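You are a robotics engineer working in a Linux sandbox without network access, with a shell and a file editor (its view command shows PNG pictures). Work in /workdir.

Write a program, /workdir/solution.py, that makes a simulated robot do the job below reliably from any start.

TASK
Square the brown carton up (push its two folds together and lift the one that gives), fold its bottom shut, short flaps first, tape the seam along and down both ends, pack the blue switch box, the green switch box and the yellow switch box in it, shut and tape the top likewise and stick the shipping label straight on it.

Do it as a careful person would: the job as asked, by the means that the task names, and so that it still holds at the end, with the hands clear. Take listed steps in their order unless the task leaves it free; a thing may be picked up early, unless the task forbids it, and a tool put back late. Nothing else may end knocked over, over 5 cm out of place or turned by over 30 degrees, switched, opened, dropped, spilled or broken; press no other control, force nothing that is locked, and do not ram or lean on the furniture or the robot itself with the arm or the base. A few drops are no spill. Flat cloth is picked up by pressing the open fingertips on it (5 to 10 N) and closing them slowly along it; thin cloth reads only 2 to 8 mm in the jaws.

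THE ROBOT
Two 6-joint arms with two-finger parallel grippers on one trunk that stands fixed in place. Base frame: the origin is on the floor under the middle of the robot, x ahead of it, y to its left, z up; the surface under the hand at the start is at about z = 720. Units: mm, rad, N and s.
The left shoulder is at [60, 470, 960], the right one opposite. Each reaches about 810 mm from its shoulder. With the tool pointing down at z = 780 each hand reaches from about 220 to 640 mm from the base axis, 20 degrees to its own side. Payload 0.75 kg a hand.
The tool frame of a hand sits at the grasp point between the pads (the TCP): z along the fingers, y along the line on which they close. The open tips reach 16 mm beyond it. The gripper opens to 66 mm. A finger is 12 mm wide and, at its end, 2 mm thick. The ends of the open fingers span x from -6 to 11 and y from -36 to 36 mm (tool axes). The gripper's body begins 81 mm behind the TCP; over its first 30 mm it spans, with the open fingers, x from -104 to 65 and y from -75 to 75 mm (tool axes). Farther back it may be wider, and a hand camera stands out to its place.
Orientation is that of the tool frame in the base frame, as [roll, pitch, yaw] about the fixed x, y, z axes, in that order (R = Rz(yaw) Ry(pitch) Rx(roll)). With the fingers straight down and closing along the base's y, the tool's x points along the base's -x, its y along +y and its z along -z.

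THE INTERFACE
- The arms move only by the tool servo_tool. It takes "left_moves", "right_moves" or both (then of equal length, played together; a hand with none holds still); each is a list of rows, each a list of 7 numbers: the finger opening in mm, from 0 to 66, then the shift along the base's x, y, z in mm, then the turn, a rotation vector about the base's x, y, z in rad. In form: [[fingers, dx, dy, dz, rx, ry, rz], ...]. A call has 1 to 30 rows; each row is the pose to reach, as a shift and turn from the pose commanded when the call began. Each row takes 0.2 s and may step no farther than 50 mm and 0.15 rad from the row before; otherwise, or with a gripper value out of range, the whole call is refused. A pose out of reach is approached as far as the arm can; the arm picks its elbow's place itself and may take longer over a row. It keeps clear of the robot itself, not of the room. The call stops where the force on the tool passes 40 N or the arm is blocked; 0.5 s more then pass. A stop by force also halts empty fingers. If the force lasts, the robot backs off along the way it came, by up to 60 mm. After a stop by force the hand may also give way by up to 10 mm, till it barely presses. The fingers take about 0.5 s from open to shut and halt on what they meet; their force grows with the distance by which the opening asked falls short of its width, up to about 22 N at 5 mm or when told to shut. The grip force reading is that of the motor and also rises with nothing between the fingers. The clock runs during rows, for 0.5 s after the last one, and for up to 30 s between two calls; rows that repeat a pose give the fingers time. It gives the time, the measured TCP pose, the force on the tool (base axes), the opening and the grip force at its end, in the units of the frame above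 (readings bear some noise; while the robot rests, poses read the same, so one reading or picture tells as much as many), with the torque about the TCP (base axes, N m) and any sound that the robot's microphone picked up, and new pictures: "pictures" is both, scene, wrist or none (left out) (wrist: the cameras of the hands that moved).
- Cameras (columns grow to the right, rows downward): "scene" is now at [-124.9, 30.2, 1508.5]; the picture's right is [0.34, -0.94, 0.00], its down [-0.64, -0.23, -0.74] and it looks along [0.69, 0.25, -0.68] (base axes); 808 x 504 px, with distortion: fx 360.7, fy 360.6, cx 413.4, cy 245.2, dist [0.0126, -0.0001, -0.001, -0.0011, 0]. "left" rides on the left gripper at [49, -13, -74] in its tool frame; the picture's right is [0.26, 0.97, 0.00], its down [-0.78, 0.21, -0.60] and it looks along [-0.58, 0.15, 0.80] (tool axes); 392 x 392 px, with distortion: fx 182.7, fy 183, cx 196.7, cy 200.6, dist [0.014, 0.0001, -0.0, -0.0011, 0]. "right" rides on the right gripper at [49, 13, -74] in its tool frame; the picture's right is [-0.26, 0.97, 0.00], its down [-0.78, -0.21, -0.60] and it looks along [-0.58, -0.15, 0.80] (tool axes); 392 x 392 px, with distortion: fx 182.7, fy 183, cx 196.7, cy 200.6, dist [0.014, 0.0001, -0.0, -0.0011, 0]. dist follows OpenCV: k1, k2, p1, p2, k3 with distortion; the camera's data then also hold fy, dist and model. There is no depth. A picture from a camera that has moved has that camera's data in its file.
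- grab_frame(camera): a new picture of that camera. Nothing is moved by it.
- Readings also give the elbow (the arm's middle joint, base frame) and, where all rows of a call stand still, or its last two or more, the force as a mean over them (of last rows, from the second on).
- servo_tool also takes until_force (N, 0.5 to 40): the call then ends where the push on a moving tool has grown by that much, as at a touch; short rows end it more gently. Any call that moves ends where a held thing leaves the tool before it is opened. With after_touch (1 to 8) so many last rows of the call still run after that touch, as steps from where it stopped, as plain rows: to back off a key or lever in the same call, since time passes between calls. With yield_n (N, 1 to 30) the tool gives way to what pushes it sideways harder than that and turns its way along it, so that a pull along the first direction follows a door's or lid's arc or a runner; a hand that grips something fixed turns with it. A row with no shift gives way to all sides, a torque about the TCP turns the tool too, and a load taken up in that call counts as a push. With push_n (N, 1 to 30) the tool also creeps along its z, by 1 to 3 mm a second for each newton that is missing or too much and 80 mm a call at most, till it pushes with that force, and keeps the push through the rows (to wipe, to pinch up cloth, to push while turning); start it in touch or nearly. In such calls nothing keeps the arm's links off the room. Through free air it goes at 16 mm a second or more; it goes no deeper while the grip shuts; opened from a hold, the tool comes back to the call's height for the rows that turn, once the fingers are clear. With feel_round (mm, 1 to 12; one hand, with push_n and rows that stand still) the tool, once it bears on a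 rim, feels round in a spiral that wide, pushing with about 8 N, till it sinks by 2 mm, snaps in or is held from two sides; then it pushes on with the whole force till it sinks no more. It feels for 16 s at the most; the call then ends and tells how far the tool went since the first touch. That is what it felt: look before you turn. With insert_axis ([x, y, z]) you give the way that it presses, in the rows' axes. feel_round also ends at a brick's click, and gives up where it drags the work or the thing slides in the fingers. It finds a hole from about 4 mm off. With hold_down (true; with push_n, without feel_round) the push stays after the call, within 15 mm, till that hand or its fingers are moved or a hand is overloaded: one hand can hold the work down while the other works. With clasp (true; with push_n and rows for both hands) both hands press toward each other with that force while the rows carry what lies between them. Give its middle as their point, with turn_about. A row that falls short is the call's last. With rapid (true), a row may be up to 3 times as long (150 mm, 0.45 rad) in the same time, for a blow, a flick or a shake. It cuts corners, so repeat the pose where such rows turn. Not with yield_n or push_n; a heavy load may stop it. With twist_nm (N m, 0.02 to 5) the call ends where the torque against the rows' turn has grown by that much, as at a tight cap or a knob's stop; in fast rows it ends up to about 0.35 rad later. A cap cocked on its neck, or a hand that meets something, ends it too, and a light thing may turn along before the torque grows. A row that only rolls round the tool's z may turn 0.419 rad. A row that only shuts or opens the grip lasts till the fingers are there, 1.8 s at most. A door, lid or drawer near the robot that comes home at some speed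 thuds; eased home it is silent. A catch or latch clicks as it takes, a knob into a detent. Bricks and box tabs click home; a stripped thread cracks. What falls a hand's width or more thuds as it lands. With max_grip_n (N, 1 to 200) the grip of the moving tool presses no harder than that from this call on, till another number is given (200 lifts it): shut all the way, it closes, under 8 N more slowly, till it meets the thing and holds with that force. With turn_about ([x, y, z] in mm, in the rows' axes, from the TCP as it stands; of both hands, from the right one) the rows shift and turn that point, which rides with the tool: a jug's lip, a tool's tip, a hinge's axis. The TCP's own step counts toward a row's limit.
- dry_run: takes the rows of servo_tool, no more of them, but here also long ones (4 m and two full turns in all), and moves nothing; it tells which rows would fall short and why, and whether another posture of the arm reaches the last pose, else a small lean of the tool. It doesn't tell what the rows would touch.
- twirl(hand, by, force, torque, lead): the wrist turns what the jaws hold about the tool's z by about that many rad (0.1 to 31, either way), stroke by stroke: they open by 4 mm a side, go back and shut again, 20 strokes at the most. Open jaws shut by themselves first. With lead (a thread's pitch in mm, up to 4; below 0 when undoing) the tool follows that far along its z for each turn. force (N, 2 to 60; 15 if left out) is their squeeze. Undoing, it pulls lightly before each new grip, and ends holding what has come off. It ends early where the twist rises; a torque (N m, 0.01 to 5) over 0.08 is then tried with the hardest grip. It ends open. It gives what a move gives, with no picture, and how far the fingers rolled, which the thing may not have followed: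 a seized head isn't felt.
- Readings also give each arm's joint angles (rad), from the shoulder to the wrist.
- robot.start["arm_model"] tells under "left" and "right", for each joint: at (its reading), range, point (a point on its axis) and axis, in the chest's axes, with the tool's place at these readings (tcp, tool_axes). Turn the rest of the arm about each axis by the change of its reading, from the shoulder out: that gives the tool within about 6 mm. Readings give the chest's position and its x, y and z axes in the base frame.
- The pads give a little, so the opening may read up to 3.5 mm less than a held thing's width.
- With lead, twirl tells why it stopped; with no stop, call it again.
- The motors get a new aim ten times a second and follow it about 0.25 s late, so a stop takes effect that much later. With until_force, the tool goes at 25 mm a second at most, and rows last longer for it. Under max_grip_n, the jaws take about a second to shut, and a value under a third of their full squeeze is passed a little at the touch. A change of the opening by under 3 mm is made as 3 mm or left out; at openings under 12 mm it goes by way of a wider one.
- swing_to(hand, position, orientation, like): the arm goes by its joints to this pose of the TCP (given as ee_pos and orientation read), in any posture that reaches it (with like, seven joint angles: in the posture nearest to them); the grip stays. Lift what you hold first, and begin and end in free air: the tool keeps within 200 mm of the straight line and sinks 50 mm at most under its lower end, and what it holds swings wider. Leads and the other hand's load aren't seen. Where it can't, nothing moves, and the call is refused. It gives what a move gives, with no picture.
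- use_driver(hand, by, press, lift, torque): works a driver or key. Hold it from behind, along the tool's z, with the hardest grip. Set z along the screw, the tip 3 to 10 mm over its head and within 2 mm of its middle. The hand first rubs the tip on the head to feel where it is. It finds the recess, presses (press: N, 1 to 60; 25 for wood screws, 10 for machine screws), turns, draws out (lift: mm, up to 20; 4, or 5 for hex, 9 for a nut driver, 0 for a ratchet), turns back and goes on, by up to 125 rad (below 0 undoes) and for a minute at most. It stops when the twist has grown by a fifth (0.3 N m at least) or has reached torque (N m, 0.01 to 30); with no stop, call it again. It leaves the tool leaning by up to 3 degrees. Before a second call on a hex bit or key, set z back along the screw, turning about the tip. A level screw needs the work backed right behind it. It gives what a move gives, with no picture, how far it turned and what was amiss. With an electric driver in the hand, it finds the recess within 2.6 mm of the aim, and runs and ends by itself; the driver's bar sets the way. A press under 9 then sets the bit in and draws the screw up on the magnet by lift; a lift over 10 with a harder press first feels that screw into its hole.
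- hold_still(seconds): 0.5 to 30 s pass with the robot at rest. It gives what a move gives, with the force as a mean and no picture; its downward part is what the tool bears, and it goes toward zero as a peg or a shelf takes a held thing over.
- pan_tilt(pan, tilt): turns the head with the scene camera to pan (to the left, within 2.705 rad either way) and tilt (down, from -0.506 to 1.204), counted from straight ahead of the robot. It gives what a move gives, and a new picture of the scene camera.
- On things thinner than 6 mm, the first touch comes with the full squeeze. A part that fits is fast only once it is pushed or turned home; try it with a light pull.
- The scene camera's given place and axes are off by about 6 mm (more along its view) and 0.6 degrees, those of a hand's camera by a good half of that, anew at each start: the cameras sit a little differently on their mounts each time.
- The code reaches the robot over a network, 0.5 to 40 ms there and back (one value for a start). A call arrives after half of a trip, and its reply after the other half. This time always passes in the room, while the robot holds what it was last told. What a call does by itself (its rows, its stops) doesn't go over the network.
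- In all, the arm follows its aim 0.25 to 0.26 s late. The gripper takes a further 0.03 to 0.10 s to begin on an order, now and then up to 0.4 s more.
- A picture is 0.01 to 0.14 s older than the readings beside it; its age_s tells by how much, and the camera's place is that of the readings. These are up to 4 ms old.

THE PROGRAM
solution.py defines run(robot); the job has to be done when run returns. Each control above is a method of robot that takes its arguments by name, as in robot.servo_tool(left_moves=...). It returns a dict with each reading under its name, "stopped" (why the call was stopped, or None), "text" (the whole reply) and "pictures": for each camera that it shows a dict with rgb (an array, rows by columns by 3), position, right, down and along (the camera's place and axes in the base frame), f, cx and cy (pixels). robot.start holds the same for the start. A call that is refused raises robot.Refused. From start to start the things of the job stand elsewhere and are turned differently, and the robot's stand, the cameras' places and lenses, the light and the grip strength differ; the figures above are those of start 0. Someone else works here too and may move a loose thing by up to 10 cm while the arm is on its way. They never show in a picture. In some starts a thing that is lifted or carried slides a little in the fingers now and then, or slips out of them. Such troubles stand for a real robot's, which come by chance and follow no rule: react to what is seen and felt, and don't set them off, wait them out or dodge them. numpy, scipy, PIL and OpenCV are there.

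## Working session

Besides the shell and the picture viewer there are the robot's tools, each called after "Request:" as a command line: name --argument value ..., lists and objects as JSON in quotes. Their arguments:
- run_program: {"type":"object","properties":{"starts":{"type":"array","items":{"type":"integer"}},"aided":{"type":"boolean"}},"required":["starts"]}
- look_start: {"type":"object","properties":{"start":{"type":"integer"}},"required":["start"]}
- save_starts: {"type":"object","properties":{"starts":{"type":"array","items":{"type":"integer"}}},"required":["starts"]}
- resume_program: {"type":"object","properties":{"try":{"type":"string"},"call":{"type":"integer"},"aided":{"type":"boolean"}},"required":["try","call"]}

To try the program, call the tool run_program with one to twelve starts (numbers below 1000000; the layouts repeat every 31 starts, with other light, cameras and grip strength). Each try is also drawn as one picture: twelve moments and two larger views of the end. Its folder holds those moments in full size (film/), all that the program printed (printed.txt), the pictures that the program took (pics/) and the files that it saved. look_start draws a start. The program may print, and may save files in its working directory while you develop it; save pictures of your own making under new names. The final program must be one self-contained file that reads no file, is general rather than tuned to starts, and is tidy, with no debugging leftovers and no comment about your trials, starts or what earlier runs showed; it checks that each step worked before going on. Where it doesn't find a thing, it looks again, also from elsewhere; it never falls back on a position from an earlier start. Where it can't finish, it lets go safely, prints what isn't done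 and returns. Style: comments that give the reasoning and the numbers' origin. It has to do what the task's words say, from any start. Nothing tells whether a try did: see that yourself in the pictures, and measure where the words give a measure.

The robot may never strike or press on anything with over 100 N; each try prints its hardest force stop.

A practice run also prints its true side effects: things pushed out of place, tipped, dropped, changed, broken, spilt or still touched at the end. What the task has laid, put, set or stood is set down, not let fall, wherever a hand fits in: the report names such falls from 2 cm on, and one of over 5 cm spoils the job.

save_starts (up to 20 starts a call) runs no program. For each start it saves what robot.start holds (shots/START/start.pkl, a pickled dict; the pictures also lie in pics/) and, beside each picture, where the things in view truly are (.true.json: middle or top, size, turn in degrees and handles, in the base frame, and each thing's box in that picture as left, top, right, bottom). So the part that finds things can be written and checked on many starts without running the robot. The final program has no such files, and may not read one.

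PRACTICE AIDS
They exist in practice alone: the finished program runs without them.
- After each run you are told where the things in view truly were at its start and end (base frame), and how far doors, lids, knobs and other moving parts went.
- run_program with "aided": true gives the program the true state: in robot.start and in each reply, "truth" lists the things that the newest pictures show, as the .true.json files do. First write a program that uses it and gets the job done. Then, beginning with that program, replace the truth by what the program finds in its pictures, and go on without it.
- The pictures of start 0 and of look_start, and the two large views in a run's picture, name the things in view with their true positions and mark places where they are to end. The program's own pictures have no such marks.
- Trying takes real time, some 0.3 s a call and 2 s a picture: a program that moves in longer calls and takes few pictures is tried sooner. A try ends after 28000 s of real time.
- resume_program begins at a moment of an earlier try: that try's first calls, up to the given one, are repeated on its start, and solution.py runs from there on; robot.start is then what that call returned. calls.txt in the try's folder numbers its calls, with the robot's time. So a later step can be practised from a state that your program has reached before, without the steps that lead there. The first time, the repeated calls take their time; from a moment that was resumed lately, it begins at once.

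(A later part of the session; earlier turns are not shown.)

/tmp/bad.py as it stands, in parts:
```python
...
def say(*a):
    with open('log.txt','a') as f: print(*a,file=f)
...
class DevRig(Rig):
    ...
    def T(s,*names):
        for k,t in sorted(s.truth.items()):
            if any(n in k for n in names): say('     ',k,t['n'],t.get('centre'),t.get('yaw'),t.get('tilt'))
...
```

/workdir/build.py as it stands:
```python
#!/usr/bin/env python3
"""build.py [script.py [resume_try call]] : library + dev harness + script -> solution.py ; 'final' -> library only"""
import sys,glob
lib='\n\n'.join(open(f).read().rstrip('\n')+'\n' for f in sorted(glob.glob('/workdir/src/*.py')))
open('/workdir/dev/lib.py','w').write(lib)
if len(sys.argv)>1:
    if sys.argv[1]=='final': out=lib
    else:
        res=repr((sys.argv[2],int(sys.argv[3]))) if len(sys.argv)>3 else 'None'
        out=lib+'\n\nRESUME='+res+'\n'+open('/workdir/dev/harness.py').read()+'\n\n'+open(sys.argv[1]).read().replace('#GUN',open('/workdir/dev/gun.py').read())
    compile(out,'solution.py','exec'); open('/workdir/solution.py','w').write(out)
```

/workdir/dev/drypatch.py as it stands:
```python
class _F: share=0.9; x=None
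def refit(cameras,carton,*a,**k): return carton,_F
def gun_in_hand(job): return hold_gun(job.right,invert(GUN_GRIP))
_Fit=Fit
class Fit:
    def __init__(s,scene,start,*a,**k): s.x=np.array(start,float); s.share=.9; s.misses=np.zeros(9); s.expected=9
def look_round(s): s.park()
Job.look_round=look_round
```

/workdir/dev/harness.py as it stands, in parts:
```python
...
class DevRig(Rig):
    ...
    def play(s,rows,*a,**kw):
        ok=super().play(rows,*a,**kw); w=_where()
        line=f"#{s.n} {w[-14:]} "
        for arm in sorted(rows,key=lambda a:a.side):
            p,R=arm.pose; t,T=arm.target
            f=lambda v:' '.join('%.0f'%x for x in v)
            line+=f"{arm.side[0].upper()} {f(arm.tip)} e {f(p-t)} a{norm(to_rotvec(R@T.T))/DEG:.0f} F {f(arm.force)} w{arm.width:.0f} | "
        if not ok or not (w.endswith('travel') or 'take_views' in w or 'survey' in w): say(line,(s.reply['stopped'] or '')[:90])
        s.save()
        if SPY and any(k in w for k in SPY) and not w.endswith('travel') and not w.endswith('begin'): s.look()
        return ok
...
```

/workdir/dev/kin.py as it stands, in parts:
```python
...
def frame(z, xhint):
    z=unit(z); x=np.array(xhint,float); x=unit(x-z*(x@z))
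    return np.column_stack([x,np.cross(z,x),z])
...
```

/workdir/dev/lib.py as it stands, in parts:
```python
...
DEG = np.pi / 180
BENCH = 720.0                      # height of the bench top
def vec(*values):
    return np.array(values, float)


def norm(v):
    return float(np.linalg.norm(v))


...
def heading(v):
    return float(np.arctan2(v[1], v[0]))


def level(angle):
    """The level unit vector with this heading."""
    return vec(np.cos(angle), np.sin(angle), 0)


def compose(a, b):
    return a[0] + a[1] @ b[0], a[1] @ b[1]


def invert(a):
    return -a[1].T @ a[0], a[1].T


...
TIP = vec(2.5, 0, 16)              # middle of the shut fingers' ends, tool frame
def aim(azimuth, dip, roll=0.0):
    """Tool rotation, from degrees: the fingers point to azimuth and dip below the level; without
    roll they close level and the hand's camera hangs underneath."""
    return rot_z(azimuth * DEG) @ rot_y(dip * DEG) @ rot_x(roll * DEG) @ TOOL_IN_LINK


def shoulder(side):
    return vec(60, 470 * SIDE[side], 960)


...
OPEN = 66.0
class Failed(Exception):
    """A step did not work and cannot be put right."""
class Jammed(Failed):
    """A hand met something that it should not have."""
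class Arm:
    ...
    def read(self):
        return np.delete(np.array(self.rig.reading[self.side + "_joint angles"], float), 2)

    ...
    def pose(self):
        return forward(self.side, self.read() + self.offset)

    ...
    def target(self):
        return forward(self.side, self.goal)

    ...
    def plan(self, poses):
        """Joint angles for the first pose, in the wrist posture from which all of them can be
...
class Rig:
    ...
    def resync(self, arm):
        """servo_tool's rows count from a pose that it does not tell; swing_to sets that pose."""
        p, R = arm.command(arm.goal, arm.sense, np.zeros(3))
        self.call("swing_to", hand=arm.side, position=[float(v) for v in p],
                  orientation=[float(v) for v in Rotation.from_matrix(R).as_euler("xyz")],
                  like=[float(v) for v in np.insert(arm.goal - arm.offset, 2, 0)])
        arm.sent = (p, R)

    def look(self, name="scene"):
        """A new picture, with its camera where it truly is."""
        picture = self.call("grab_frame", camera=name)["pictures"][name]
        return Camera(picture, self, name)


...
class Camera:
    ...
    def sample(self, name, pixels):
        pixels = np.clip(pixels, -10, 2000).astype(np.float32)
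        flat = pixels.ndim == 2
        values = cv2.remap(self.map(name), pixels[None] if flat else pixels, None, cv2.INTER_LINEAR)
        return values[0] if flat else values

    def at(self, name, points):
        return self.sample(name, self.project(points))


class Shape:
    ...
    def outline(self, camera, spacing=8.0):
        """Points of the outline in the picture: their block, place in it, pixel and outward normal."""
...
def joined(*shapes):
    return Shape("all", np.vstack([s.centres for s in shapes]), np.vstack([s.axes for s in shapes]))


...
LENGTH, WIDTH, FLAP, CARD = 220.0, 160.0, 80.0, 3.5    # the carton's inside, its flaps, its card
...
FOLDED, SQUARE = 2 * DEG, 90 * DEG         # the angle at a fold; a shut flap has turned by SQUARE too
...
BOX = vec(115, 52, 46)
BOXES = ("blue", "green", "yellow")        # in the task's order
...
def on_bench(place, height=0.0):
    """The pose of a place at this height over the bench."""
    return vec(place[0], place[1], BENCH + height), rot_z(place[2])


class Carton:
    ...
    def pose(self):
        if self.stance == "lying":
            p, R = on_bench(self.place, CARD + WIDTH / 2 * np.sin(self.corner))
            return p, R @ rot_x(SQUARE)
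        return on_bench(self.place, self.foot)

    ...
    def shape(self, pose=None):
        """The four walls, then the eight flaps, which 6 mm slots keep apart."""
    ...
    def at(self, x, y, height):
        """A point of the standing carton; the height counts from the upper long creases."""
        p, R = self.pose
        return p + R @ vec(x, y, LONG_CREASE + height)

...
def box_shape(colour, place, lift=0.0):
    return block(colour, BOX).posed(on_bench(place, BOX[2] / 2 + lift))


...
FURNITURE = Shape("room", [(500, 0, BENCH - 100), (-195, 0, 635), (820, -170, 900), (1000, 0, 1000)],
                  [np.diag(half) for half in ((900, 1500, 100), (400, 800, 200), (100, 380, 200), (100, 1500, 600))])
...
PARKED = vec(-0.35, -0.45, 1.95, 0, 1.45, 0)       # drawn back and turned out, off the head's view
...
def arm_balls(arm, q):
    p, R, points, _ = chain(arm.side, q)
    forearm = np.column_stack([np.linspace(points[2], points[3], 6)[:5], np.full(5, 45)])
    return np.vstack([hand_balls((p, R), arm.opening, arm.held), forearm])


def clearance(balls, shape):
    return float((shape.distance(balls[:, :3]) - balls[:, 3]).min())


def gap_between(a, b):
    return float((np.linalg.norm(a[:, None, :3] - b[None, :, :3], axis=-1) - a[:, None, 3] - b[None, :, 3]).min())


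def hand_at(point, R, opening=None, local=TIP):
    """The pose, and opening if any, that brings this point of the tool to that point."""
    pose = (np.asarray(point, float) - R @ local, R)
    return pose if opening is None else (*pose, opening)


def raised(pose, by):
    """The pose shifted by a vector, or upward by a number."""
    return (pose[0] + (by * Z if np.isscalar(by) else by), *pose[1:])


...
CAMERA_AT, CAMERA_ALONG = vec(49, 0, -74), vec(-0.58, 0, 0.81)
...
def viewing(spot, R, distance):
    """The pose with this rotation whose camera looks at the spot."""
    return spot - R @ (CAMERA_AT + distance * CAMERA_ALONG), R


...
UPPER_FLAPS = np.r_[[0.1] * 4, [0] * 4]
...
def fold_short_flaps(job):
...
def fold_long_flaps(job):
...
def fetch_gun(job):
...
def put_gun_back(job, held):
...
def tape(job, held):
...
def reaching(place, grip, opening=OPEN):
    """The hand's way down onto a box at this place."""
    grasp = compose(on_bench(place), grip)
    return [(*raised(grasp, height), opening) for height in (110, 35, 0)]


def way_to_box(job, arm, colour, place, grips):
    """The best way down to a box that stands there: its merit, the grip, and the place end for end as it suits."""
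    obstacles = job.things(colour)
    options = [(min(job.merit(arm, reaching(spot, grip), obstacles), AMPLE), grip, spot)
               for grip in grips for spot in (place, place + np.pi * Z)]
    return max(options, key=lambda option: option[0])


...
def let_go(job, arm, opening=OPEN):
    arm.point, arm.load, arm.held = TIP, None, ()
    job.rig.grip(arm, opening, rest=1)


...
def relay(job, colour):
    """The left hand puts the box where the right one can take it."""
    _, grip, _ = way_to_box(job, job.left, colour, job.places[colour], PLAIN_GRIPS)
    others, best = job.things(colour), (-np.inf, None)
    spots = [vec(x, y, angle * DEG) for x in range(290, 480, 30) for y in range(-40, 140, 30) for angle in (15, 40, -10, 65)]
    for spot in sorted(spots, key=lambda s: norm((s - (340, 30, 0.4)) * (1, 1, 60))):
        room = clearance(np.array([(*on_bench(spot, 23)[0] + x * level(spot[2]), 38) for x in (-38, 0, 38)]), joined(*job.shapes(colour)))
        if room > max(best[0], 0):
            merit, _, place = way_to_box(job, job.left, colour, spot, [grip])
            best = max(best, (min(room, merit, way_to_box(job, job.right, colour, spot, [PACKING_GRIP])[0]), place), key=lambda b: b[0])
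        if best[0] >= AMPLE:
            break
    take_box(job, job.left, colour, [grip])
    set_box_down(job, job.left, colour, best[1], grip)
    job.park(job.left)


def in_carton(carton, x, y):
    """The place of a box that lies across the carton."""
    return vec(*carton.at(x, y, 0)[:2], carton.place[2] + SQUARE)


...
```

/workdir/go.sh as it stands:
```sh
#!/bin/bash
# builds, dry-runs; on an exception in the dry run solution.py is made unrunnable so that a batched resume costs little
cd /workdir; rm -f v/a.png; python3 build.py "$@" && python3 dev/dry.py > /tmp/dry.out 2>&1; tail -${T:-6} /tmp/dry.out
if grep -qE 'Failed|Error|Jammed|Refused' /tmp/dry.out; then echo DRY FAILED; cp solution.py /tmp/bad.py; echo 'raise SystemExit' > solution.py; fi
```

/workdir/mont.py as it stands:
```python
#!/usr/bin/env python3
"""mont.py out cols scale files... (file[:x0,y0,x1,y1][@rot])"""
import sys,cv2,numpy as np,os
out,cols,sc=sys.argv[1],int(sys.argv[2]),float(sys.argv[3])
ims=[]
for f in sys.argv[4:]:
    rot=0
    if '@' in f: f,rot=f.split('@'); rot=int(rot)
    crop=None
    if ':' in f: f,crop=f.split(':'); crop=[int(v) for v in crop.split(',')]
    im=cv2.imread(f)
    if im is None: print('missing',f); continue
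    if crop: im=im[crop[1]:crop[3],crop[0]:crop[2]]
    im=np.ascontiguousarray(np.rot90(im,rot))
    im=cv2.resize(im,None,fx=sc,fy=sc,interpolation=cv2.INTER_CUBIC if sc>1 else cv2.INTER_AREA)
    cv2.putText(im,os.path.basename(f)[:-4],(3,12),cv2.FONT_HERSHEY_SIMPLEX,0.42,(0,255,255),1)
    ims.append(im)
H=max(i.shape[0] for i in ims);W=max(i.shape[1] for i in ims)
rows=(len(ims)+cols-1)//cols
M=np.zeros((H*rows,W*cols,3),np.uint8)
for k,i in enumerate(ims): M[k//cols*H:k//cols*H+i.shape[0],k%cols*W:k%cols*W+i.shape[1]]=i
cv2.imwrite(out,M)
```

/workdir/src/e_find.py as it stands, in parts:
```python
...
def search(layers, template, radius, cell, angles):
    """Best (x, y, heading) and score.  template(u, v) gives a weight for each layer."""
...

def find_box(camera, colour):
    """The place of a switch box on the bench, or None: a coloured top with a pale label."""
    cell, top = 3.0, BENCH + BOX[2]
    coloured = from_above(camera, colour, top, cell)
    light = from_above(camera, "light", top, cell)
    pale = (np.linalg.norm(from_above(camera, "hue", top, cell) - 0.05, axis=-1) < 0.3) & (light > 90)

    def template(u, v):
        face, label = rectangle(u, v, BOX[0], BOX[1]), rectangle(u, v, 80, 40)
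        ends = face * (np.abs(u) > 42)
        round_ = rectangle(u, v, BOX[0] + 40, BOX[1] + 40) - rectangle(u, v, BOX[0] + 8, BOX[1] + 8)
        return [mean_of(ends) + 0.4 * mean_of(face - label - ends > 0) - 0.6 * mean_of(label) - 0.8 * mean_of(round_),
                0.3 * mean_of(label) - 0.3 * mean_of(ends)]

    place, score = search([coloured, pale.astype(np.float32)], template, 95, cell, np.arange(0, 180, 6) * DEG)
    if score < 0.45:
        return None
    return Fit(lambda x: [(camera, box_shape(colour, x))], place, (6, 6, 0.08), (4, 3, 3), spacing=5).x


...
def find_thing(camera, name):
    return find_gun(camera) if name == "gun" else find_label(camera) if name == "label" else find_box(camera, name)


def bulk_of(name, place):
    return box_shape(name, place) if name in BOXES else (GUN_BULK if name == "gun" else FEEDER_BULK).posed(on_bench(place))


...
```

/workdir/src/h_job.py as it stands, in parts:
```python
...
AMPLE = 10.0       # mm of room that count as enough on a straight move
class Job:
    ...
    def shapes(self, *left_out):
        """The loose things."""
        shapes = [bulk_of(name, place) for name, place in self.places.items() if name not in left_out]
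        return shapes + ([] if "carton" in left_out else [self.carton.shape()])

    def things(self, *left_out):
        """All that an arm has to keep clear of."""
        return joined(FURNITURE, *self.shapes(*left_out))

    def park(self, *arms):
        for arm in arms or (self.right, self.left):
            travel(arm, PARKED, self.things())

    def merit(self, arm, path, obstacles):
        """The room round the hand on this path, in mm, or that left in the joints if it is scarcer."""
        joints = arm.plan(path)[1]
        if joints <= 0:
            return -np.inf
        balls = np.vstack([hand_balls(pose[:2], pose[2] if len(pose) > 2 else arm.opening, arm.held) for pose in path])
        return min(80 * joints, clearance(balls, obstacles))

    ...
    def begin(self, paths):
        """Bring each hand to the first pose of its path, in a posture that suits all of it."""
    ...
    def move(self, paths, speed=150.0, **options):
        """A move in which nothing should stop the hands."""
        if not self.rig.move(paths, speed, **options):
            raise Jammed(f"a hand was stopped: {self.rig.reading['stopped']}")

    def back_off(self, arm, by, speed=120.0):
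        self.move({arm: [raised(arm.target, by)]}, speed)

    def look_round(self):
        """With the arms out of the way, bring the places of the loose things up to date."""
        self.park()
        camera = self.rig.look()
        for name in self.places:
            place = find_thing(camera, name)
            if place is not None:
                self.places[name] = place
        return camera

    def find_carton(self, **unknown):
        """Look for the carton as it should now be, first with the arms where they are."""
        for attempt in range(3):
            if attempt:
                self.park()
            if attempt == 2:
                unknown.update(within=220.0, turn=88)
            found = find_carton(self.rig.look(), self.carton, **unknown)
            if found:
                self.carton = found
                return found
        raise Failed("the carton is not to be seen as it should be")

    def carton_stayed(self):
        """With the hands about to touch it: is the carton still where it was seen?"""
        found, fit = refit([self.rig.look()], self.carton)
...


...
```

```bash
cd /workdir; python3 - <<'E'
import re
p='src/e_find.py'; s=open(p).read()
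s=s.replace('''def find_box(camera, colour):
    """The place of a switch box on the bench, or None: a coloured top with a pale label."""
    cell, top = 3.0, BENCH + BOX[2]
''','''def find_box(camera, colour, lift=0.0):
    """The place of a switch box so high over the bench, or None: a coloured top with a pale label."""
    cell, top = 3.0, BENCH + lift + BOX[2]
''')
s=s.replace('''    return Fit(lambda x: [(camera, box_shape(colour, x))], place, (6, 6, 0.08), (4, 3, 3), spacing=5).x
''','''    return Fit(lambda x: [(camera, box_shape(colour, x, lift))], place, (6, 6, 0.08), (4, 3, 3), spacing=5).x
''')
s=s.replace('''def bulk_of(name, place):''','''def filled(camera, shape):
    """The share of the outline that has the shape's colour just inside, where the black robot does not hide it."""
    _, _, pixels, normals = shape.outline(camera, 4)
    inside = (pixels - 3 * normals)[camera.sample("light", pixels - 3 * normals) > 55] if len(pixels) else ()
    return float((camera.sample(shape.colour, inside) > 0.35).mean()) if len(inside) > 8 else 0.0


def bulk_of(name, place):''')
open(p,'w').write(s)

p='src/h_job.py'; s=open(p).read()
s=s.replace('''    def look_round(self):''','''    def let_go(self, arm, opening=OPEN):
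        arm.point, arm.load, arm.held = TIP, None, ()
        self.rig.grip(arm, opening, rest=1)

    def withdraw(self):
        """After a mishap: get each hand away from what it is at, upward or backward as there is room."""
        obstacles = self.things()
        for arm in (self.right, self.left):
            if np.abs(arm.goal - PARKED).max() < 0.01:
                continue
            if arm.load is None or arm.width < 8:
                self.let_go(arm, max(arm.opening, min(arm.width + 14, OPEN)))
            back = -arm.target[1][:, 2]
            paths = [[arm.target] + [raised(arm.target, k * way) for k in (0.3, 0.6, 1)]
                     for way in (150 * Z, 90 * back + 40 * Z, 70 * Z, 50 * back)]
            path = max(paths, key=lambda p: sum(self.merit(arm, [p[0], pose], obstacles, 1) for pose in p[1:]))
            if arm.plan(path)[1] > 0:
                self.rig.move({arm: path[1:]}, 80)
            self.rig.resync(arm)

    def look_round(self):''')
s=s.replace('''    def merit(self, arm, path, obstacles):
        """The room round the hand on this path, in mm, or that left in the joints if it is scarcer."""''','''    def merit(self, arm, path, obstacles, first=0):
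        """The room round the hand on this path, in mm, or that left in the joints if it is scarcer."""''')
s=s.replace('''arm.opening, arm.held) for pose in path])''','''arm.opening, arm.held) for pose in path[first:]])''')
open(p,'w').write(s)
E
cat > src/m_pack.py <<'E'
# ----------------------------------------------------------------------------------------------
# The switch boxes.  A box's frame lies under its middle, x along it; a grip is the hand in that frame.
# ----------------------------------------------------------------------------------------------
BOX_MASS = 0.2
FLOOR = 2 * CARD + 0.5             # of the carton, over the bench


def box_grip(dip, ahead=0.0):
    return hand_at(vec(ahead, 0, BOX[2] - 19), aim(0, dip))


# Only at this slant does the hand fit between the long flaps: its camera then ends 110 mm before
# the fingertips and its mount 35 mm beyond them, so the box is held that far beyond its middle.
PACKING_GRIP = box_grip(60, 30)
PLAIN_GRIPS = [box_grip(dip) for dip in (80, 65, 50)]
OFF_MIDDLE = 27.0                  # the gripper, 154 mm wide, gets no nearer to an end of the carton
SLOT = 76.0                        # the room that a box needs with the fingers beside it


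def reaching(place, grip, opening=OPEN):
    """The hand's way down onto a box at this place."""
    grasp = compose(on_bench(place), grip)
    return [(*raised(grasp, height), opening) for height in (110, 35, 0)]


def way_to_box(job, arm, colour, place, grips):
    """The best way down to a box that stands there: its merit, the grip, and the place end for end as it suits."""
    obstacles = job.things(colour)
    options = [(min(job.merit(arm, reaching(spot, grip), obstacles), AMPLE), grip, spot)
               for grip in grips for spot in (place, place + np.pi * Z)]
    return max(options, key=lambda option: option[0])


def take_box(job, arm, colour, grips):
    """Lift the box.  Its place and the grip that it is held by, or None if it has gone."""
    _, grip, place = way_to_box(job, arm, colour, job.places[colour], grips)
    job.begin({arm: reaching(place, grip)})
    for stage, speed in ((1, 150), (2, 50)):
        camera = job.rig.look(arm.side)
        place = Fit(lambda x: [(camera, box_shape(colour, x))], place, (5, 5, 0.06), (14, 9, 6, 4), spacing=4).x
        say('   box',colour,place/(1,1,DEG),round(filled(camera, box_shape(colour, place)),2))
        if filled(camera, box_shape(colour, place)) < 0.8:
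            job.move({arm: reaching(place, grip)[:1]})
            return None
        job.move({arm: [reaching(place, grip)[stage]]}, speed)
    if arm.pose[0][2] < arm.target[0][2] + 7:          # else a finger stands on something
        job.rig.grip(arm, 0, rest=2)
    if not BOX[2] - 6 < arm.width < BOX[1] + 5:
        job.let_go(arm)
        job.back_off(arm, 100)
        return None
    del job.places[colour]
    p, R = invert(grip)
    arm.load = (BOX_MASS, p + R @ (BOX[2] / 2 * Z))
    arm.held = [(*(p + R @ vec(x, 0, BOX[2] / 2)), 38) for x in (-38, 0, 38)]
    job.back_off(arm, 100, 100)
    return place, grip


def set_box_down(job, arm, colour, place, grip):
    path = reaching(place, grip, 0.0)
    job.begin({arm: path})
    job.move({arm: [raised(path[2], 15)]})
    job.move({arm: path[2:]}, 30, push={arm: -1 * Z}, rest=1)
    job.let_go(arm)
    job.places[colour] = place
    job.back_off(arm, 90)


def relay(job, colour):
    """The left hand puts the box where the right one can take it."""
    _, grip, _ = way_to_box(job, job.left, colour, job.places[colour], PLAIN_GRIPS)
    others, best = joined(*job.shapes(colour)), (-np.inf, None)
    spots = [vec(x, y, angle * DEG) for x in range(290, 480, 30) for y in range(-40, 140, 30) for angle in (15, 40, -10, 65)]
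    for spot in sorted(spots, key=lambda s: norm((s - (340, 30, 0.4)) * (1, 1, 60))):
        room = clearance(np.array([(*on_bench(spot, 23)[0] + x * level(spot[2]), 38) for x in (-38, 0, 38)]), others)
        if room > max(best[0], 0):
            merit, _, place = way_to_box(job, job.left, colour, spot, [grip])
            best = max(best, (min(room, merit, way_to_box(job, job.right, colour, spot, [PACKING_GRIP])[0]), place), key=lambda b: b[0])
        if best[0] >= AMPLE:
            break
    if take_box(job, job.left, colour, [grip]):
        set_box_down(job, job.left, colour, best[1], grip)


def in_carton(carton, x, y):
    """The place of a box that lies across the carton."""
    return vec(*carton.at(x, y, 0)[:2], carton.place[2] + SQUARE)


def look_inside(job):
    """For each box in the carton, from where to where it reaches along the carton."""
    arm, carton = job.right, job.carton
    R = aim(carton.place[2] / DEG + 90, 98)
    job.begin({arm: [(*hand_at(carton.at(0, -35, 205), R, local=CAMERA_AT), OPEN)]})
    camera, (p, R), inside = job.rig.look("right"), carton.pose, {}
    for colour in BOXES:
        place = find_box(camera, colour, FLOOR)
        if place is not None:
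            x, y, _ = (on_bench(place)[0] - p) @ R
            half = np.abs(level(place[2] - carton.place[2])) @ BOX / 2
            if abs(x) < LENGTH / 2 and abs(y) < WIDTH / 2:
                inside[colour] = (x - half, x + half)
            say('   inside',colour,np.round((x,y,half)))
    return inside


def free_span(inside):
    """The widest stretch of the carton's floor that no box lies on."""
    ends = [-LENGTH / 2, *np.ravel(sorted(inside.values())), LENGTH / 2]
    return max(zip(ends[::2], ends[1::2]), key=lambda span: span[1] - span[0])


def make_room(job, low, high):
    """Push the boxes to the carton's ends with the backs of the fingers."""
    arm, carton = job.right, job.carton

    def pushing(x, height, opening):
        return (*compose(on_bench(in_carton(carton, x, 12), FLOOR + height + 7), box_grip(68, 17)), opening)

    start = np.clip((low + high) / 2, -24, 24)
    job.begin({arm: [pushing(start, 170, 0.0), pushing(start, 0, 0.0)]})
    if not job.carton_stayed():
        return
    job.move({arm: [pushing(start, 130, 0.0), pushing(start, 32, 0.0)]}, 120)
    job.move({arm: [pushing(start, 0, 0.0)]}, 60)
    for edge, x in ((low, -18), (high, 18)):
        if abs(edge) < 50:
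            # Opened at a stroke, the fingers would knock the box over.
            job.move({arm: [pushing(start + k * (x - start), 0, arm.opening + k * (OPEN - arm.opening))
                            for k in np.linspace(0.2, 1, 5)]}, 40, rest=1)
            start = x
    job.move({arm: [pushing(start / 2, 30, OPEN), pushing(start / 2, 170, OPEN)]}, 120)


def put_in(job, x):
    arm, carton = job.right, job.carton

    def carrying(y, height, opening=0.0):
        return (*compose(on_bench(in_carton(carton, x, y), FLOOR + height), PACKING_GRIP), opening)

    job.begin({arm: [carrying(2, 225), carrying(12, 0)]})
    job.rig.look("right")
    if not job.carton_stayed():
        raise Jammed("the carton has been moved")
    job.move({arm: [carrying(2, 160), carrying(12, 110), carrying(12, 12)]}, 100)
    job.move({arm: [carrying(12, 0)]}, 30, push={arm: -1 * Z}, rest=1)
    job.let_go(arm, 62.0)
    job.move({arm: [carrying(12, 38, 62.0), carrying(12, 170, 62.0), carrying(12, 200, 62.0)]}, 120)


def pack_next(job):
    """One step toward a packed carton; True once all the boxes are seen to lie in it."""
    job.look_round()
    job.find_carton(flaps=UPPER_FLAPS, within=40.0, turn=8)
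    inside = look_inside(job) if set(BOXES) - set(job.places) else {}
    waiting = [colour for colour in BOXES if colour not in inside]
    if not waiting:
        return True
    colour, (low, high) = waiting[0], free_span(inside)
    # The first box goes toward the left end, the second toward the right, the last between them.
    x = np.clip((-OFF_MIDDLE, OFF_MIDDLE, (low + high) / 2)[len(inside)], -OFF_MIDDLE, OFF_MIDDLE)
    if min(x - low, high - x) < SLOT / 2:
        make_room(job, low, high)
    elif colour not in job.places:
        job.places[colour] = job.search(colour)
    elif way_to_box(job, job.right, colour, job.places[colour], [PACKING_GRIP])[0] < 3:
        relay(job, colour)
    else:
        taken = take_box(job, job.right, colour, [PACKING_GRIP])
        try:
            if taken:
                put_in(job, x)
        except Jammed:
            job.withdraw()
            if job.right.load:
                set_box_down(job, job.right, colour, *taken)
    return False
E
python3 - <<'E'
p='/workdir/src/h_job.py'; s=open(p).read()
s=s.replace('''    def find_carton(self, **unknown):''','''    def search(self, name):
        """The place of a loose thing: as the head sees it, or else a hand from over the bench."""
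        self.park()
        place = find_thing(self.rig.look(), name)
        for arm, spot in ((self.right, (430, -480)), (self.left, (450, 200)), (self.right, (520, -300)), (self.left, (520, 0))):
            if place is None:
                spot = vec(*spot, BENCH)
                self.begin({arm: [viewing(spot, aim(heading(spot - shoulder(arm.side)) / DEG, 105), 400)]})
                place = find_thing(self.rig.look(arm.side), name)
                self.park(arm)
        if place is None:
            raise Failed(f"the {name} is not to be found")
        return place

    def find_carton(self, **unknown):''')
open(p,'w').write(s)
E
cat > dev/t8.py <<'E'
SPY=()
def main(rig,job):
    for k in range(12):
        if pack_next(job): break
    rig.look(); rig.T('blue','green','yellow')
E
cat >> dev/drypatch.py <<'E'
def filled(*a): return 1.0
E
sed -i 's/s.reading\[arm.side+._grip_width.\]=arm.opening/s.reading[arm.side+"_grip_width"]=max(arm.opening,G.get("DRYW",0))/' dev/dry.py; echo 'DRYW=52
_li=look_inside
def look_inside(job):
    _li(job); n=[c for c in BOXES if c not in job.places]; _li.k=getattr(_li,"k",0)+1
    return {c:(x-26,x+26) for c,x in zip(n,(-80,80,0) if _li.k%2==0 else (-27,27,0))}' >> dev/drypatch.py;  T=30 ./go.sh dev/t8.py 069_start1 198
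```

```text
   box blue [450.9 123.2   9.7] 1.0
   box blue [450.9 123.2   9.7] 1.0
   box blue [350.  20.  15.] 1.0
   box blue [350.  20.  15.] 1.0
   box green [438.3 209.8   3.5] 1.0
   box green [438.3 209.8   3.5] 1.0
   box green [350.  20.  15.] 1.0
   box green [350.  20.  15.] 1.0
   box yellow [430.9 299.5  10.4] 1.0
   box yellow [430.9 299.5  10.4] 1.0
   box yellow [350.  20.  15.] 1.0
   box yellow [350.  20.  15.] 1.0
      blue 337 [446.0, 123.0, 743.0] 10.0 0
      green 337 [434.0, 207.0, 743.0] 2.0 0
      yellow 337 [428.0, 296.0, 743.0] 9.0 0
calls 337 sim 361 real 21 cpu 23
```

Request:
resume_program --try "069_start1" --call 198 --aided true

```text
start 1: the program ran to its end; ended at 621 s after 158 calls; force stops 0; side effects: none; picture: runs/071_start1/film.png
truly, at the start (base frame, mm): blue switch box middle [446.0, 123.0, 743.0], turned 10.0 degrees; brown carton inside top [331.0, -77.0, 803.0], turned -87.0 degrees; green switch box middle [434.0, 207.0, 743.0], turned 2.0 degrees; yellow switch box middle [428.0, 296.0, 743.0], turned 9.0 degrees; shipping label middle [609.0, 221.0, 795.0], turned -105.0 degrees; brown carton left wall middle [373.0, -44.0, 728.0], turned to 2.0 degrees (shut 90.0, open 0.0); brown carton left bottom flap middle [286.0, -49.0, 728.0], turned to 0.0 degrees (shut 90.0, open 0.0); brown carton front bottom flap middle [284.0, -80.0, 722.0], turned to 0.0 degrees (shut 90.0, open 0.0); brown carton left top flap middle [461.0, -39.0, 728.0], turned to 0.0 degrees (shut 90.0, open 0.0); brown carton front top flap middle [466.0, -69.0, 722.0], turned to 0.0 degrees (shut 90.0, open 0.0); brown carton back wall middle [385.0, -234.0, 731.0], turned to 178.0 degrees (shut 90.0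, open 0.0); brown carton back bottom flap middle [293.0, -239.0, 731.0], turned to 0.0 degrees (shut 90.0, open 0.0); brown carton back top flap middle [476.0, -229.0, 731.0], turned to 0.0 degrees (shut 90.0, open 0.0); label feeder middle [634.0, 214.0, 757.0], turned -105.0 degrees
truly, at the end (base frame, mm): brown carton middle [486.0, -162.0, 772.0], turned -70.0 degrees; blue switch box middle [393.0, -112.0, 750.0], turned 26.0 degrees; brown carton inside top [409.0, -190.0, 728.0], turned -70.0 degrees; green switch box middle [451.0, -260.0, 750.0], turned 17.0 degrees; yellow switch box middle [421.0, -188.0, 747.0], turned 20.0 degrees; shipping label middle [609.0, 221.0, 795.0], turned -105.0 degrees; brown carton front top flap middle [489.0, -160.0, 864.0], turned to -5.5 degrees (shut 90.0, open 0.0); brown carton back top flap middle [332.0, -216.0, 864.0], turned to 1.0 degrees (shut 90.0, open 0.0); brown carton right top flap middle [447.0, -294.0, 860.0], turned to -0.0 degrees (shut 90.0, open 0.0); brown carton left top flap middle [370.0, -84.0, 860.0], turned to 0.0 degrees (shut 90.0, open 0.0); brown carton back wall middle [331.0, -216.0, 772.0], turned to 89.4 degrees (shut 90.0, open 0.0); brown carton right wall middle [447.0, -294.0, 772.0], turned to 90.6 degrees (shut 90.0, open 0.0); brown carton left wall middle [370.0, -84.0, 772.0], turned to 90.6 degrees (shut 90.0, open 0.0); brown carton front bottom flap middle [448.0, -175.0, 722.0], turned to 90.1 degrees (shut 90.0, open 0.0); brown carton back bottom flap middle [370.0, -202.0, 722.0], turned to 90.0 degrees (shut 90.0, open 0.0); brown carton right bottom flap middle [433.0, -255.0, 725.0], turned to 89.8 degrees (shut 90.0, open 0.0)
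truly, parts that move: brown carton left wall turns from 90 (shut) to 0 (open) degrees: 2 at the start, 2 to 90.6 on the way, 90.6 at the end; brown carton left bottom flap turns from 90 (shut) to 0 (open) degrees: 0 at the start, 0 to 89.9 on the way, 89.7 at the end; brown carton front bottom flap turns from 90 (shut) to 0 (open) degrees: 0 at the start, 0 to 90.1 on the way, 90.1 at the end; brown carton left top flap turns from 90 (shut) to 0 (open) degrees: 0 at the start, 0 to 0 on the way, 0 at the end; brown carton front top flap turns from 90 (shut) to 0 (open) degrees: 0 at the start, -5.5 to 0 on the way, -5.5 at the end; brown carton back wall turns from 90 (shut) to 0 (open) degrees: 178 at the start, 89.4 to 178 on the way, 89.4 at the end; brown carton back bottom flap turns from 90 (shut) to 0 (open) degrees: 0 at the start, 0 to 90.1 on the way, 90 at the end; brown carton back top flap turns from 90 (shut) to 0 (open) degrees: 0 at the start, 0 to 1 on the way, 1 at the end
```

```bash
cd /workdir; d=$(ls -d runs/071*); grep -v 'T#' $d/log.txt | cut -c1-120 | grep -vE 'back_off|let_go|begin' | tail -90; python3 mont.py v/a.png 6 0.5 $(ls $d/c*_right.png | tail -18)
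```

```text
     found standing [ 416.7 -199.8  -69.9] corner 89 flaps [-3.  0. -4.  2.] share 0.92
   box blue [449.  121.2  10.1] 1.0
#204 relay.take_box L 448 122 783 e -1 0 1 a0 F 0 0 2 w66 |  
   box blue [449.  121.6  10.1] 1.0
#206 relay.take_box L 447 122 747 e -2 1 0 a1 F -0 0 1 w66 |  
#207 relay.take_box L 448 123 747 e -1 2 0 a0 F 0 1 5 w52 |  
#210 y.set_box_down L 347 18 763 e -3 -2 1 a1 F 0 -0 -1 w52 |  
#211 y.set_box_down L 347 19 747 e -3 -1 0 a0 F -2 3 8 w52 |  
     found standing [ 416.8 -199.9  -69.9] corner 89 flaps [-3.  0. -4.  2.] share 0.92
   box blue [348.5  19.6  14.4] 1.0
#221 _next.take_box R 379 27 781 e 1 -0 -1 a0 F -1 1 2 w66 |  
   box blue [347.5  19.3  14. ] 1.0
#223 _next.take_box R 378 25 748 e 1 -1 1 a0 F -2 -3 2 w66 |  
#224 _next.take_box R 378 26 747 e 1 -0 0 a0 F -2 -5 3 w51 |  
#230 ck_next.put_in R 445 -163 766 e -2 -2 -1 a1 F -1 -0 -1 w51 |  
#231 ck_next.put_in R 446 -162 754 e -1 -2 -0 a1 F -3 -4 5 w51 |  
#233 ck_next.put_in R 449 -161 955 e 2 -1 1 a0 F 0 1 -2 w62 |  
     found standing [ 416.7 -199.7  -69.9] corner 89 flaps [-3.  0. -4.  2.] share 0.93
   inside blue [-21.  12.  26.]
#243 next.make_room R 451 -213 796 e -1 -1 2 a0 F 0 0 1 w0 |  
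#244 next.make_room R 450 -213 762 e -2 -0 0 a1 F 1 -0 1 w0 |  
#245 next.make_room R 440 -177 763 e 2 -4 2 a0 F -3 -4 2 w66 |  
#246 next.make_room R 444 -182 932 e 3 -0 0 a0 F 1 1 -2 w66 |  
     found standing [ 415.  -189.7  -69.5] corner 89 flaps [-3.  0. -4.  2.] share 0.93
   inside blue [-72.   8.  30.]
   box green [436.9 205.8   2.5] 1.0
#254 relay.take_box L 436 207 781 e -0 1 -1 a0 F 1 -1 1 w66 |  
   box green [436.4 206.2   2.5] 1.0
#256 relay.take_box L 435 208 747 e -2 2 -0 a0 F 1 -1 1 w66 |  
#257 relay.take_box L 435 207 747 e -2 1 -0 a0 F -1 -0 10 w51 |  
#260 y.set_box_down L 349 19 761 e -1 -0 -1 a0 F 0 -1 -0 w51 |  
#261 y.set_box_down L 349 21 747 e -1 1 0 a0 F -3 2 3 w51 |  
     found standing [ 414.9 -189.6  -69.6] corner 89 flaps [-4.  0. -4.  2.] share 0.93
   inside blue [-72.  11.  30.]
   inside green [-211.   11.   29.]
   box green [350.8  22.4  14.8] 1.0
#273 _next.take_box R 383 28 782 e 3 -2 -0 a0 F 0 0 1 w66 |  
   box green [349.4  21.9  14.2] 1.0
#275 _next.take_box R 379 25 744 e 1 -4 -3 a1 F -1 -3 0 w66 |  
#276 _next.take_box R 379 27 744 e 0 -2 -3 a1 F -1 -3 2 w52 |  
#282 ck_next.put_in R 464 -203 768 e 0 -3 1 a1 F -0 1 -1 w52 |  
#283 ck_next.put_in R 464 -205 752 e 1 -5 -3 a1 F -2 -0 1 w52 |  
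#285 ck_next.put_in R 465 -201 956 e 1 -1 1 a0 F 1 0 -2 w62 |  
     found standing [ 415.  -189.7  -69.5] corner 89 flaps [-2. -0. -4.  2.] share 0.91
   inside blue [-71.  11.  31.]
   inside green [32. 12. 27.]
#295 next.make_room R 450 -202 792 e -1 0 -2 a0 F 0 1 1 w0 |  
#296 next.make_room R 450 -195 773 e -1 7 11 a1 F -11 -5 22 w0 |  
#297 next.make_room R 449 -190 931 e 2 1 -0 a0 F 0 1 -2 w66 |  
     found standing [ 414.9 -189.8  -69.5] corner 89 flaps [-3.  0. -4.  2.] share 0.92
   inside blue [-73.  10.  30.]
   inside green [48. 13. 29.]
#306 next.make_room R 439 -169 793 e 1 -0 -1 a0 F 1 0 2 w0 |  
#307 next.make_room R 438 -169 762 e 0 0 1 a0 F 1 0 1 w0 |  
#308 next.make_room R 440 -166 762 e 4 -3 0 a1 F -2 -3 1 w66 |  
#309 next.make_room R 446 -193 764 e -2 4 2 a0 F 1 3 -2 w66 |  
#310 next.make_room R 445 -186 931 e -0 2 -0 a0 F 0 1 -2 w66 |  
     found standing [ 415.4 -189.7  -69.5] corner 89 flaps [-3.  0. -4.  2.] share 0.93
   inside blue [-81.  11.  31.]
   inside green [81. 13. 30.]
   box yellow [431.3 295.2   9.1] 1.0
#318 relay.take_box L 431 295 785 e -1 -0 3 a0 F 0 0 1 w66 |  
   box yellow [431.1 295.4   9.1] 1.0
#320 relay.take_box L 431 294 750 e 0 -1 3 a0 F 1 -1 2 w66 |  
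#321 relay.take_box L 431 295 749 e 0 -0 2 a0 F -3 1 5 w52 |  
#324 y.set_box_down L 349 19 763 e -1 -1 1 a0 F 1 -1 -1 w52 |  
#325 y.set_box_down L 349 21 749 e -1 1 2 a0 F -2 1 5 w52 |  
     found standing [ 415.3 -189.7  -69.5] corner 89 flaps [-3.  0. -4.  2.] share 0.93
   inside blue [-80.  12.  29.]
   inside green [80. 12. 30.]
   inside yellow [-212.    8.   30.]
   box yellow [348.4  21.   15. ] 1.0
#337 _next.take_box R 380 27 780 e 2 -2 -2 a0 F -0 -2 1 w66 |  
   box yellow [346.8  20.1  14.3] 1.0
#339 _next.take_box R 377 25 744 e 1 -2 -3 a0 F -2 -4 2 w66 |  
#340 _next.take_box R 377 26 744 e 1 -2 -3 a1 F -3 -6 3 w52 |  
#346 ck_next.put_in R 454 -177 766 e -0 -2 -0 a0 F -0 1 -1 w52 |  
#347 ck_next.put_in R 453 -178 752 e -2 -4 -2 a1 F -1 -2 0 w52 |  
#349 ck_next.put_in R 456 -176 956 e 2 -1 1 a0 F -0 0 -2 w62 |  
     found standing [ 415.4 -189.7  -69.5] corner 89 flaps [-4.  0. -4.  2.] share 0.92
   inside blue [-79.   9.  31.]
   inside green [81. 12. 31.]
   inside yellow [ 0. 11. 27.]
      blue 356 [393.0, -112.0, 750.0] 26.0 0
      green 356 [451.0, -260.0, 750.0] 17.0 0
      yellow 356 [421.0, -188.0, 747.0] 20.0 0
calls 356 sim 620 real 406 cpu 55
```

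View /workdir/v/a.png

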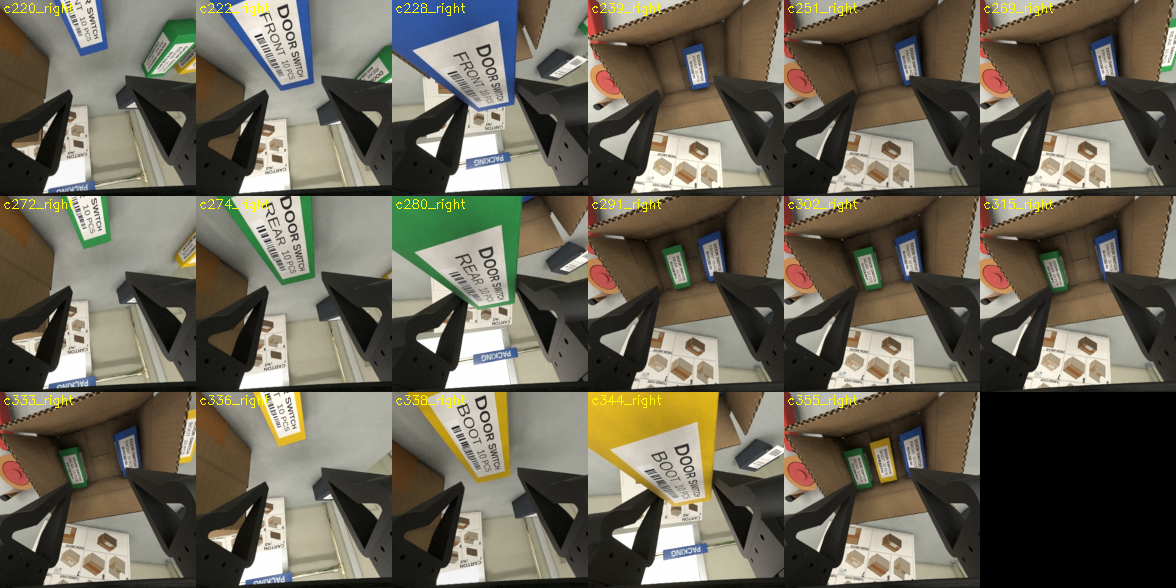

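```bash
cd /workdir; python3 - <<'E'
p='src/m_pack.py'; s=open(p).read()
s=s.replace('''    """The widest stretch of the carton's floor that no box lies on."""''','''    """The stretch of the carton's floor without a box on it that the hand can best get at."""''')
s=s.replace("key=lambda span: span[1] - span[0])","key=lambda span: np.ptp(np.clip(span, -65, 65)))")
open(p,'w').write(s)
p='dev/harness.py'; s=open(p).read()
s=s.replace('''        if not ok or not (w.endswith''','''        for arm,steps in rows.items():
            o=[b for b in s.arms if b is not arm][0]; oth=[bulk_of(k,v) for k,v in s.job.places.items()]
            c=min(clearance(arm_balls(arm,q),FURNITURE) for q,_ in steps); g=min(gap_between(arm_balls(arm,q),arm_balls(o,rows[o][i][0] if o in rows else o.goal)) for i,(q,_) in enumerate(steps))
            t=min(clearance(arm_balls(arm,q),joined(*oth)) for q,_ in steps) if oth and not any(k in w for k in('box','gun','label','let_go')) else 99
            if min(c,g,t)<ROOM: say(f'   tight {s.n} {w[-20:]} {arm.side[0]} furn {c:.0f} arms {g:.0f} things {t:.0f}')
        if not ok or not (w.endswith''')
s=s.replace("SPY=()\n","SPY=(); ROOM=-3\n")
open(p,'w').write(s)
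E
cat > dev/t9.py <<'E'
SPY=('fold_short_flaps','fold_long_flaps','tape.roll')
def main(rig,job):
    job.look_round(); job.find_carton(flaps=UPPER_FLAPS, within=40.0, turn=8)
    say(fold_short_flaps(job)); fold_long_flaps(job)
    held=fetch_gun(job); n=len(rig.sounds); held=tape(job,held); say(rig.sounds[n:]); put_gun_back(job,held); job.park(); rig.look()
E
T=40 ./go.sh dev/t9.py 071_start1 355
```

```text
True
gun place [ 487.8 -434.3  353.5] [ 487.8 -434.3  353.5] 0.9
   tight 417 fetch_gun.back_off r furn -18 arms 234 things 99
refit [ 415.4 -189.7  -69.5] 0.9
   tight 443 tape.roll r furn -9 arms -9 things 235
   tight 445 tape.roll r furn -8 arms -11 things 236
   tight 447 tape.roll r furn -7 arms -17 things 236
   tight 449 tape.roll r furn -4 arms -21 things 236
   tight 451 tape r furn -6 arms -20 things 229
[]
   tight 456 put_gun_back r furn -17 arms 269 things 99
   tight 457 put_gun_back r furn -32 arms 270 things 99
calls 464 sim 620 real 3 cpu 5
```

Request:
resume_program --try "071_start1" --call 355 --aided true

```text
start 1: the program ran to its end; ended at 765 s after 117 calls; force stops 0; side effects: none; picture: runs/072_start1/film.png
truly, at the start (base frame, mm): blue switch box middle [446.0, 123.0, 743.0], turned 10.0 degrees; brown carton inside top [331.0, -77.0, 803.0], turned -87.0 degrees; green switch box middle [434.0, 207.0, 743.0], turned 2.0 degrees; yellow switch box middle [428.0, 296.0, 743.0], turned 9.0 degrees; shipping label middle [609.0, 221.0, 795.0], turned -105.0 degrees; brown carton left wall middle [373.0, -44.0, 728.0], turned to 2.0 degrees (shut 90.0, open 0.0); brown carton left bottom flap middle [286.0, -49.0, 728.0], turned to 0.0 degrees (shut 90.0, open 0.0); brown carton front bottom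 flap middle [284.0, -80.0, 722.0], turned to 0.0 degrees (shut 90.0, open 0.0); brown carton left top flap middle [461.0, -39.0, 728.0], turned to 0.0 degrees (shut 90.0, open 0.0); brown carton front top flap middle [466.0, -69.0, 722.0], turned to 0.0 degrees (shut 90.0, open 0.0); brown carton back wall middle [385.0, -234.0, 731.0], turned to 178.0 degrees (shut 90.0, open 0.0); brown carton back bottom flap middle [293.0, -239.0, 731.0], turned to 0.0 degrees (shut 90.0, open 0.0); brown carton back top flap middle [476.0, -229.0, 731.0], turned to 0.0 degrees (shut 90.0, open 0.0); label feeder middle [634.0, 214.0, 757.0], turned -105.0 degrees
truly, at the end (base frame, mm): brown carton middle [485.0, -167.0, 772.0], turned -67.0 degrees; yellow switch box middle [422.0, -198.0, 746.0], turned 23.0 degrees; shipping label middle [609.0, 221.0, 795.0], turned -105.0 degrees; red tape gun middle [441.0, -441.0, 749.0], turned -9.0 degrees; brown carton right top flap middle [438.0, -264.0, 819.0], turned to 90.0 degrees (shut 90.0, open 0.0); brown carton right wall middle [454.0, -302.0, 772.0], turned to 90.5 degrees (shut 90.0, open 0.0); brown carton back top flap middle [372.0, -214.0, 823.0], turned to 90.2 degrees (shut 90.0, open 0.0)
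truly, parts that move: brown carton left wall turns from 90 (shut) to 0 (open) degrees: 2 at the start, 2 to 90.6 on the way, 90.5 at the end; brown carton left bottom flap turns from 90 (shut) to 0 (open) degrees: 0 at the start, 0 to 89.9 on the way, 89.7 at the end; brown carton front bottom flap turns from 90 (shut) to 0 (open) degrees: 0 at the start, 0 to 90.1 on the way, 90 at the end; brown carton left top flap turns from 90 (shut) to 0 (open) degrees: 0 at the start, 0 to 99.9 on the way, 90 at the end; brown carton front top flap turns from 90 (shut) to 0 (open) degrees: 0 at the start, -5.5 to 90.3 on the way, 90.3 at the end; brown carton back wall turns from 90 (shut) to 0 (open) degrees: 178 at the start, 89.4 to 178 on the way, 89.5 at the end; brown carton back bottom flap turns from 90 (shut) to 0 (open) degrees: 0 at the start, 0 to 90 on the way, 90 at the end; brown carton back top flap turns from 90 (shut) to 0 (open) degrees: 0 at the start, -2.6 to 90.3 on the way, 90.2 at the end
```

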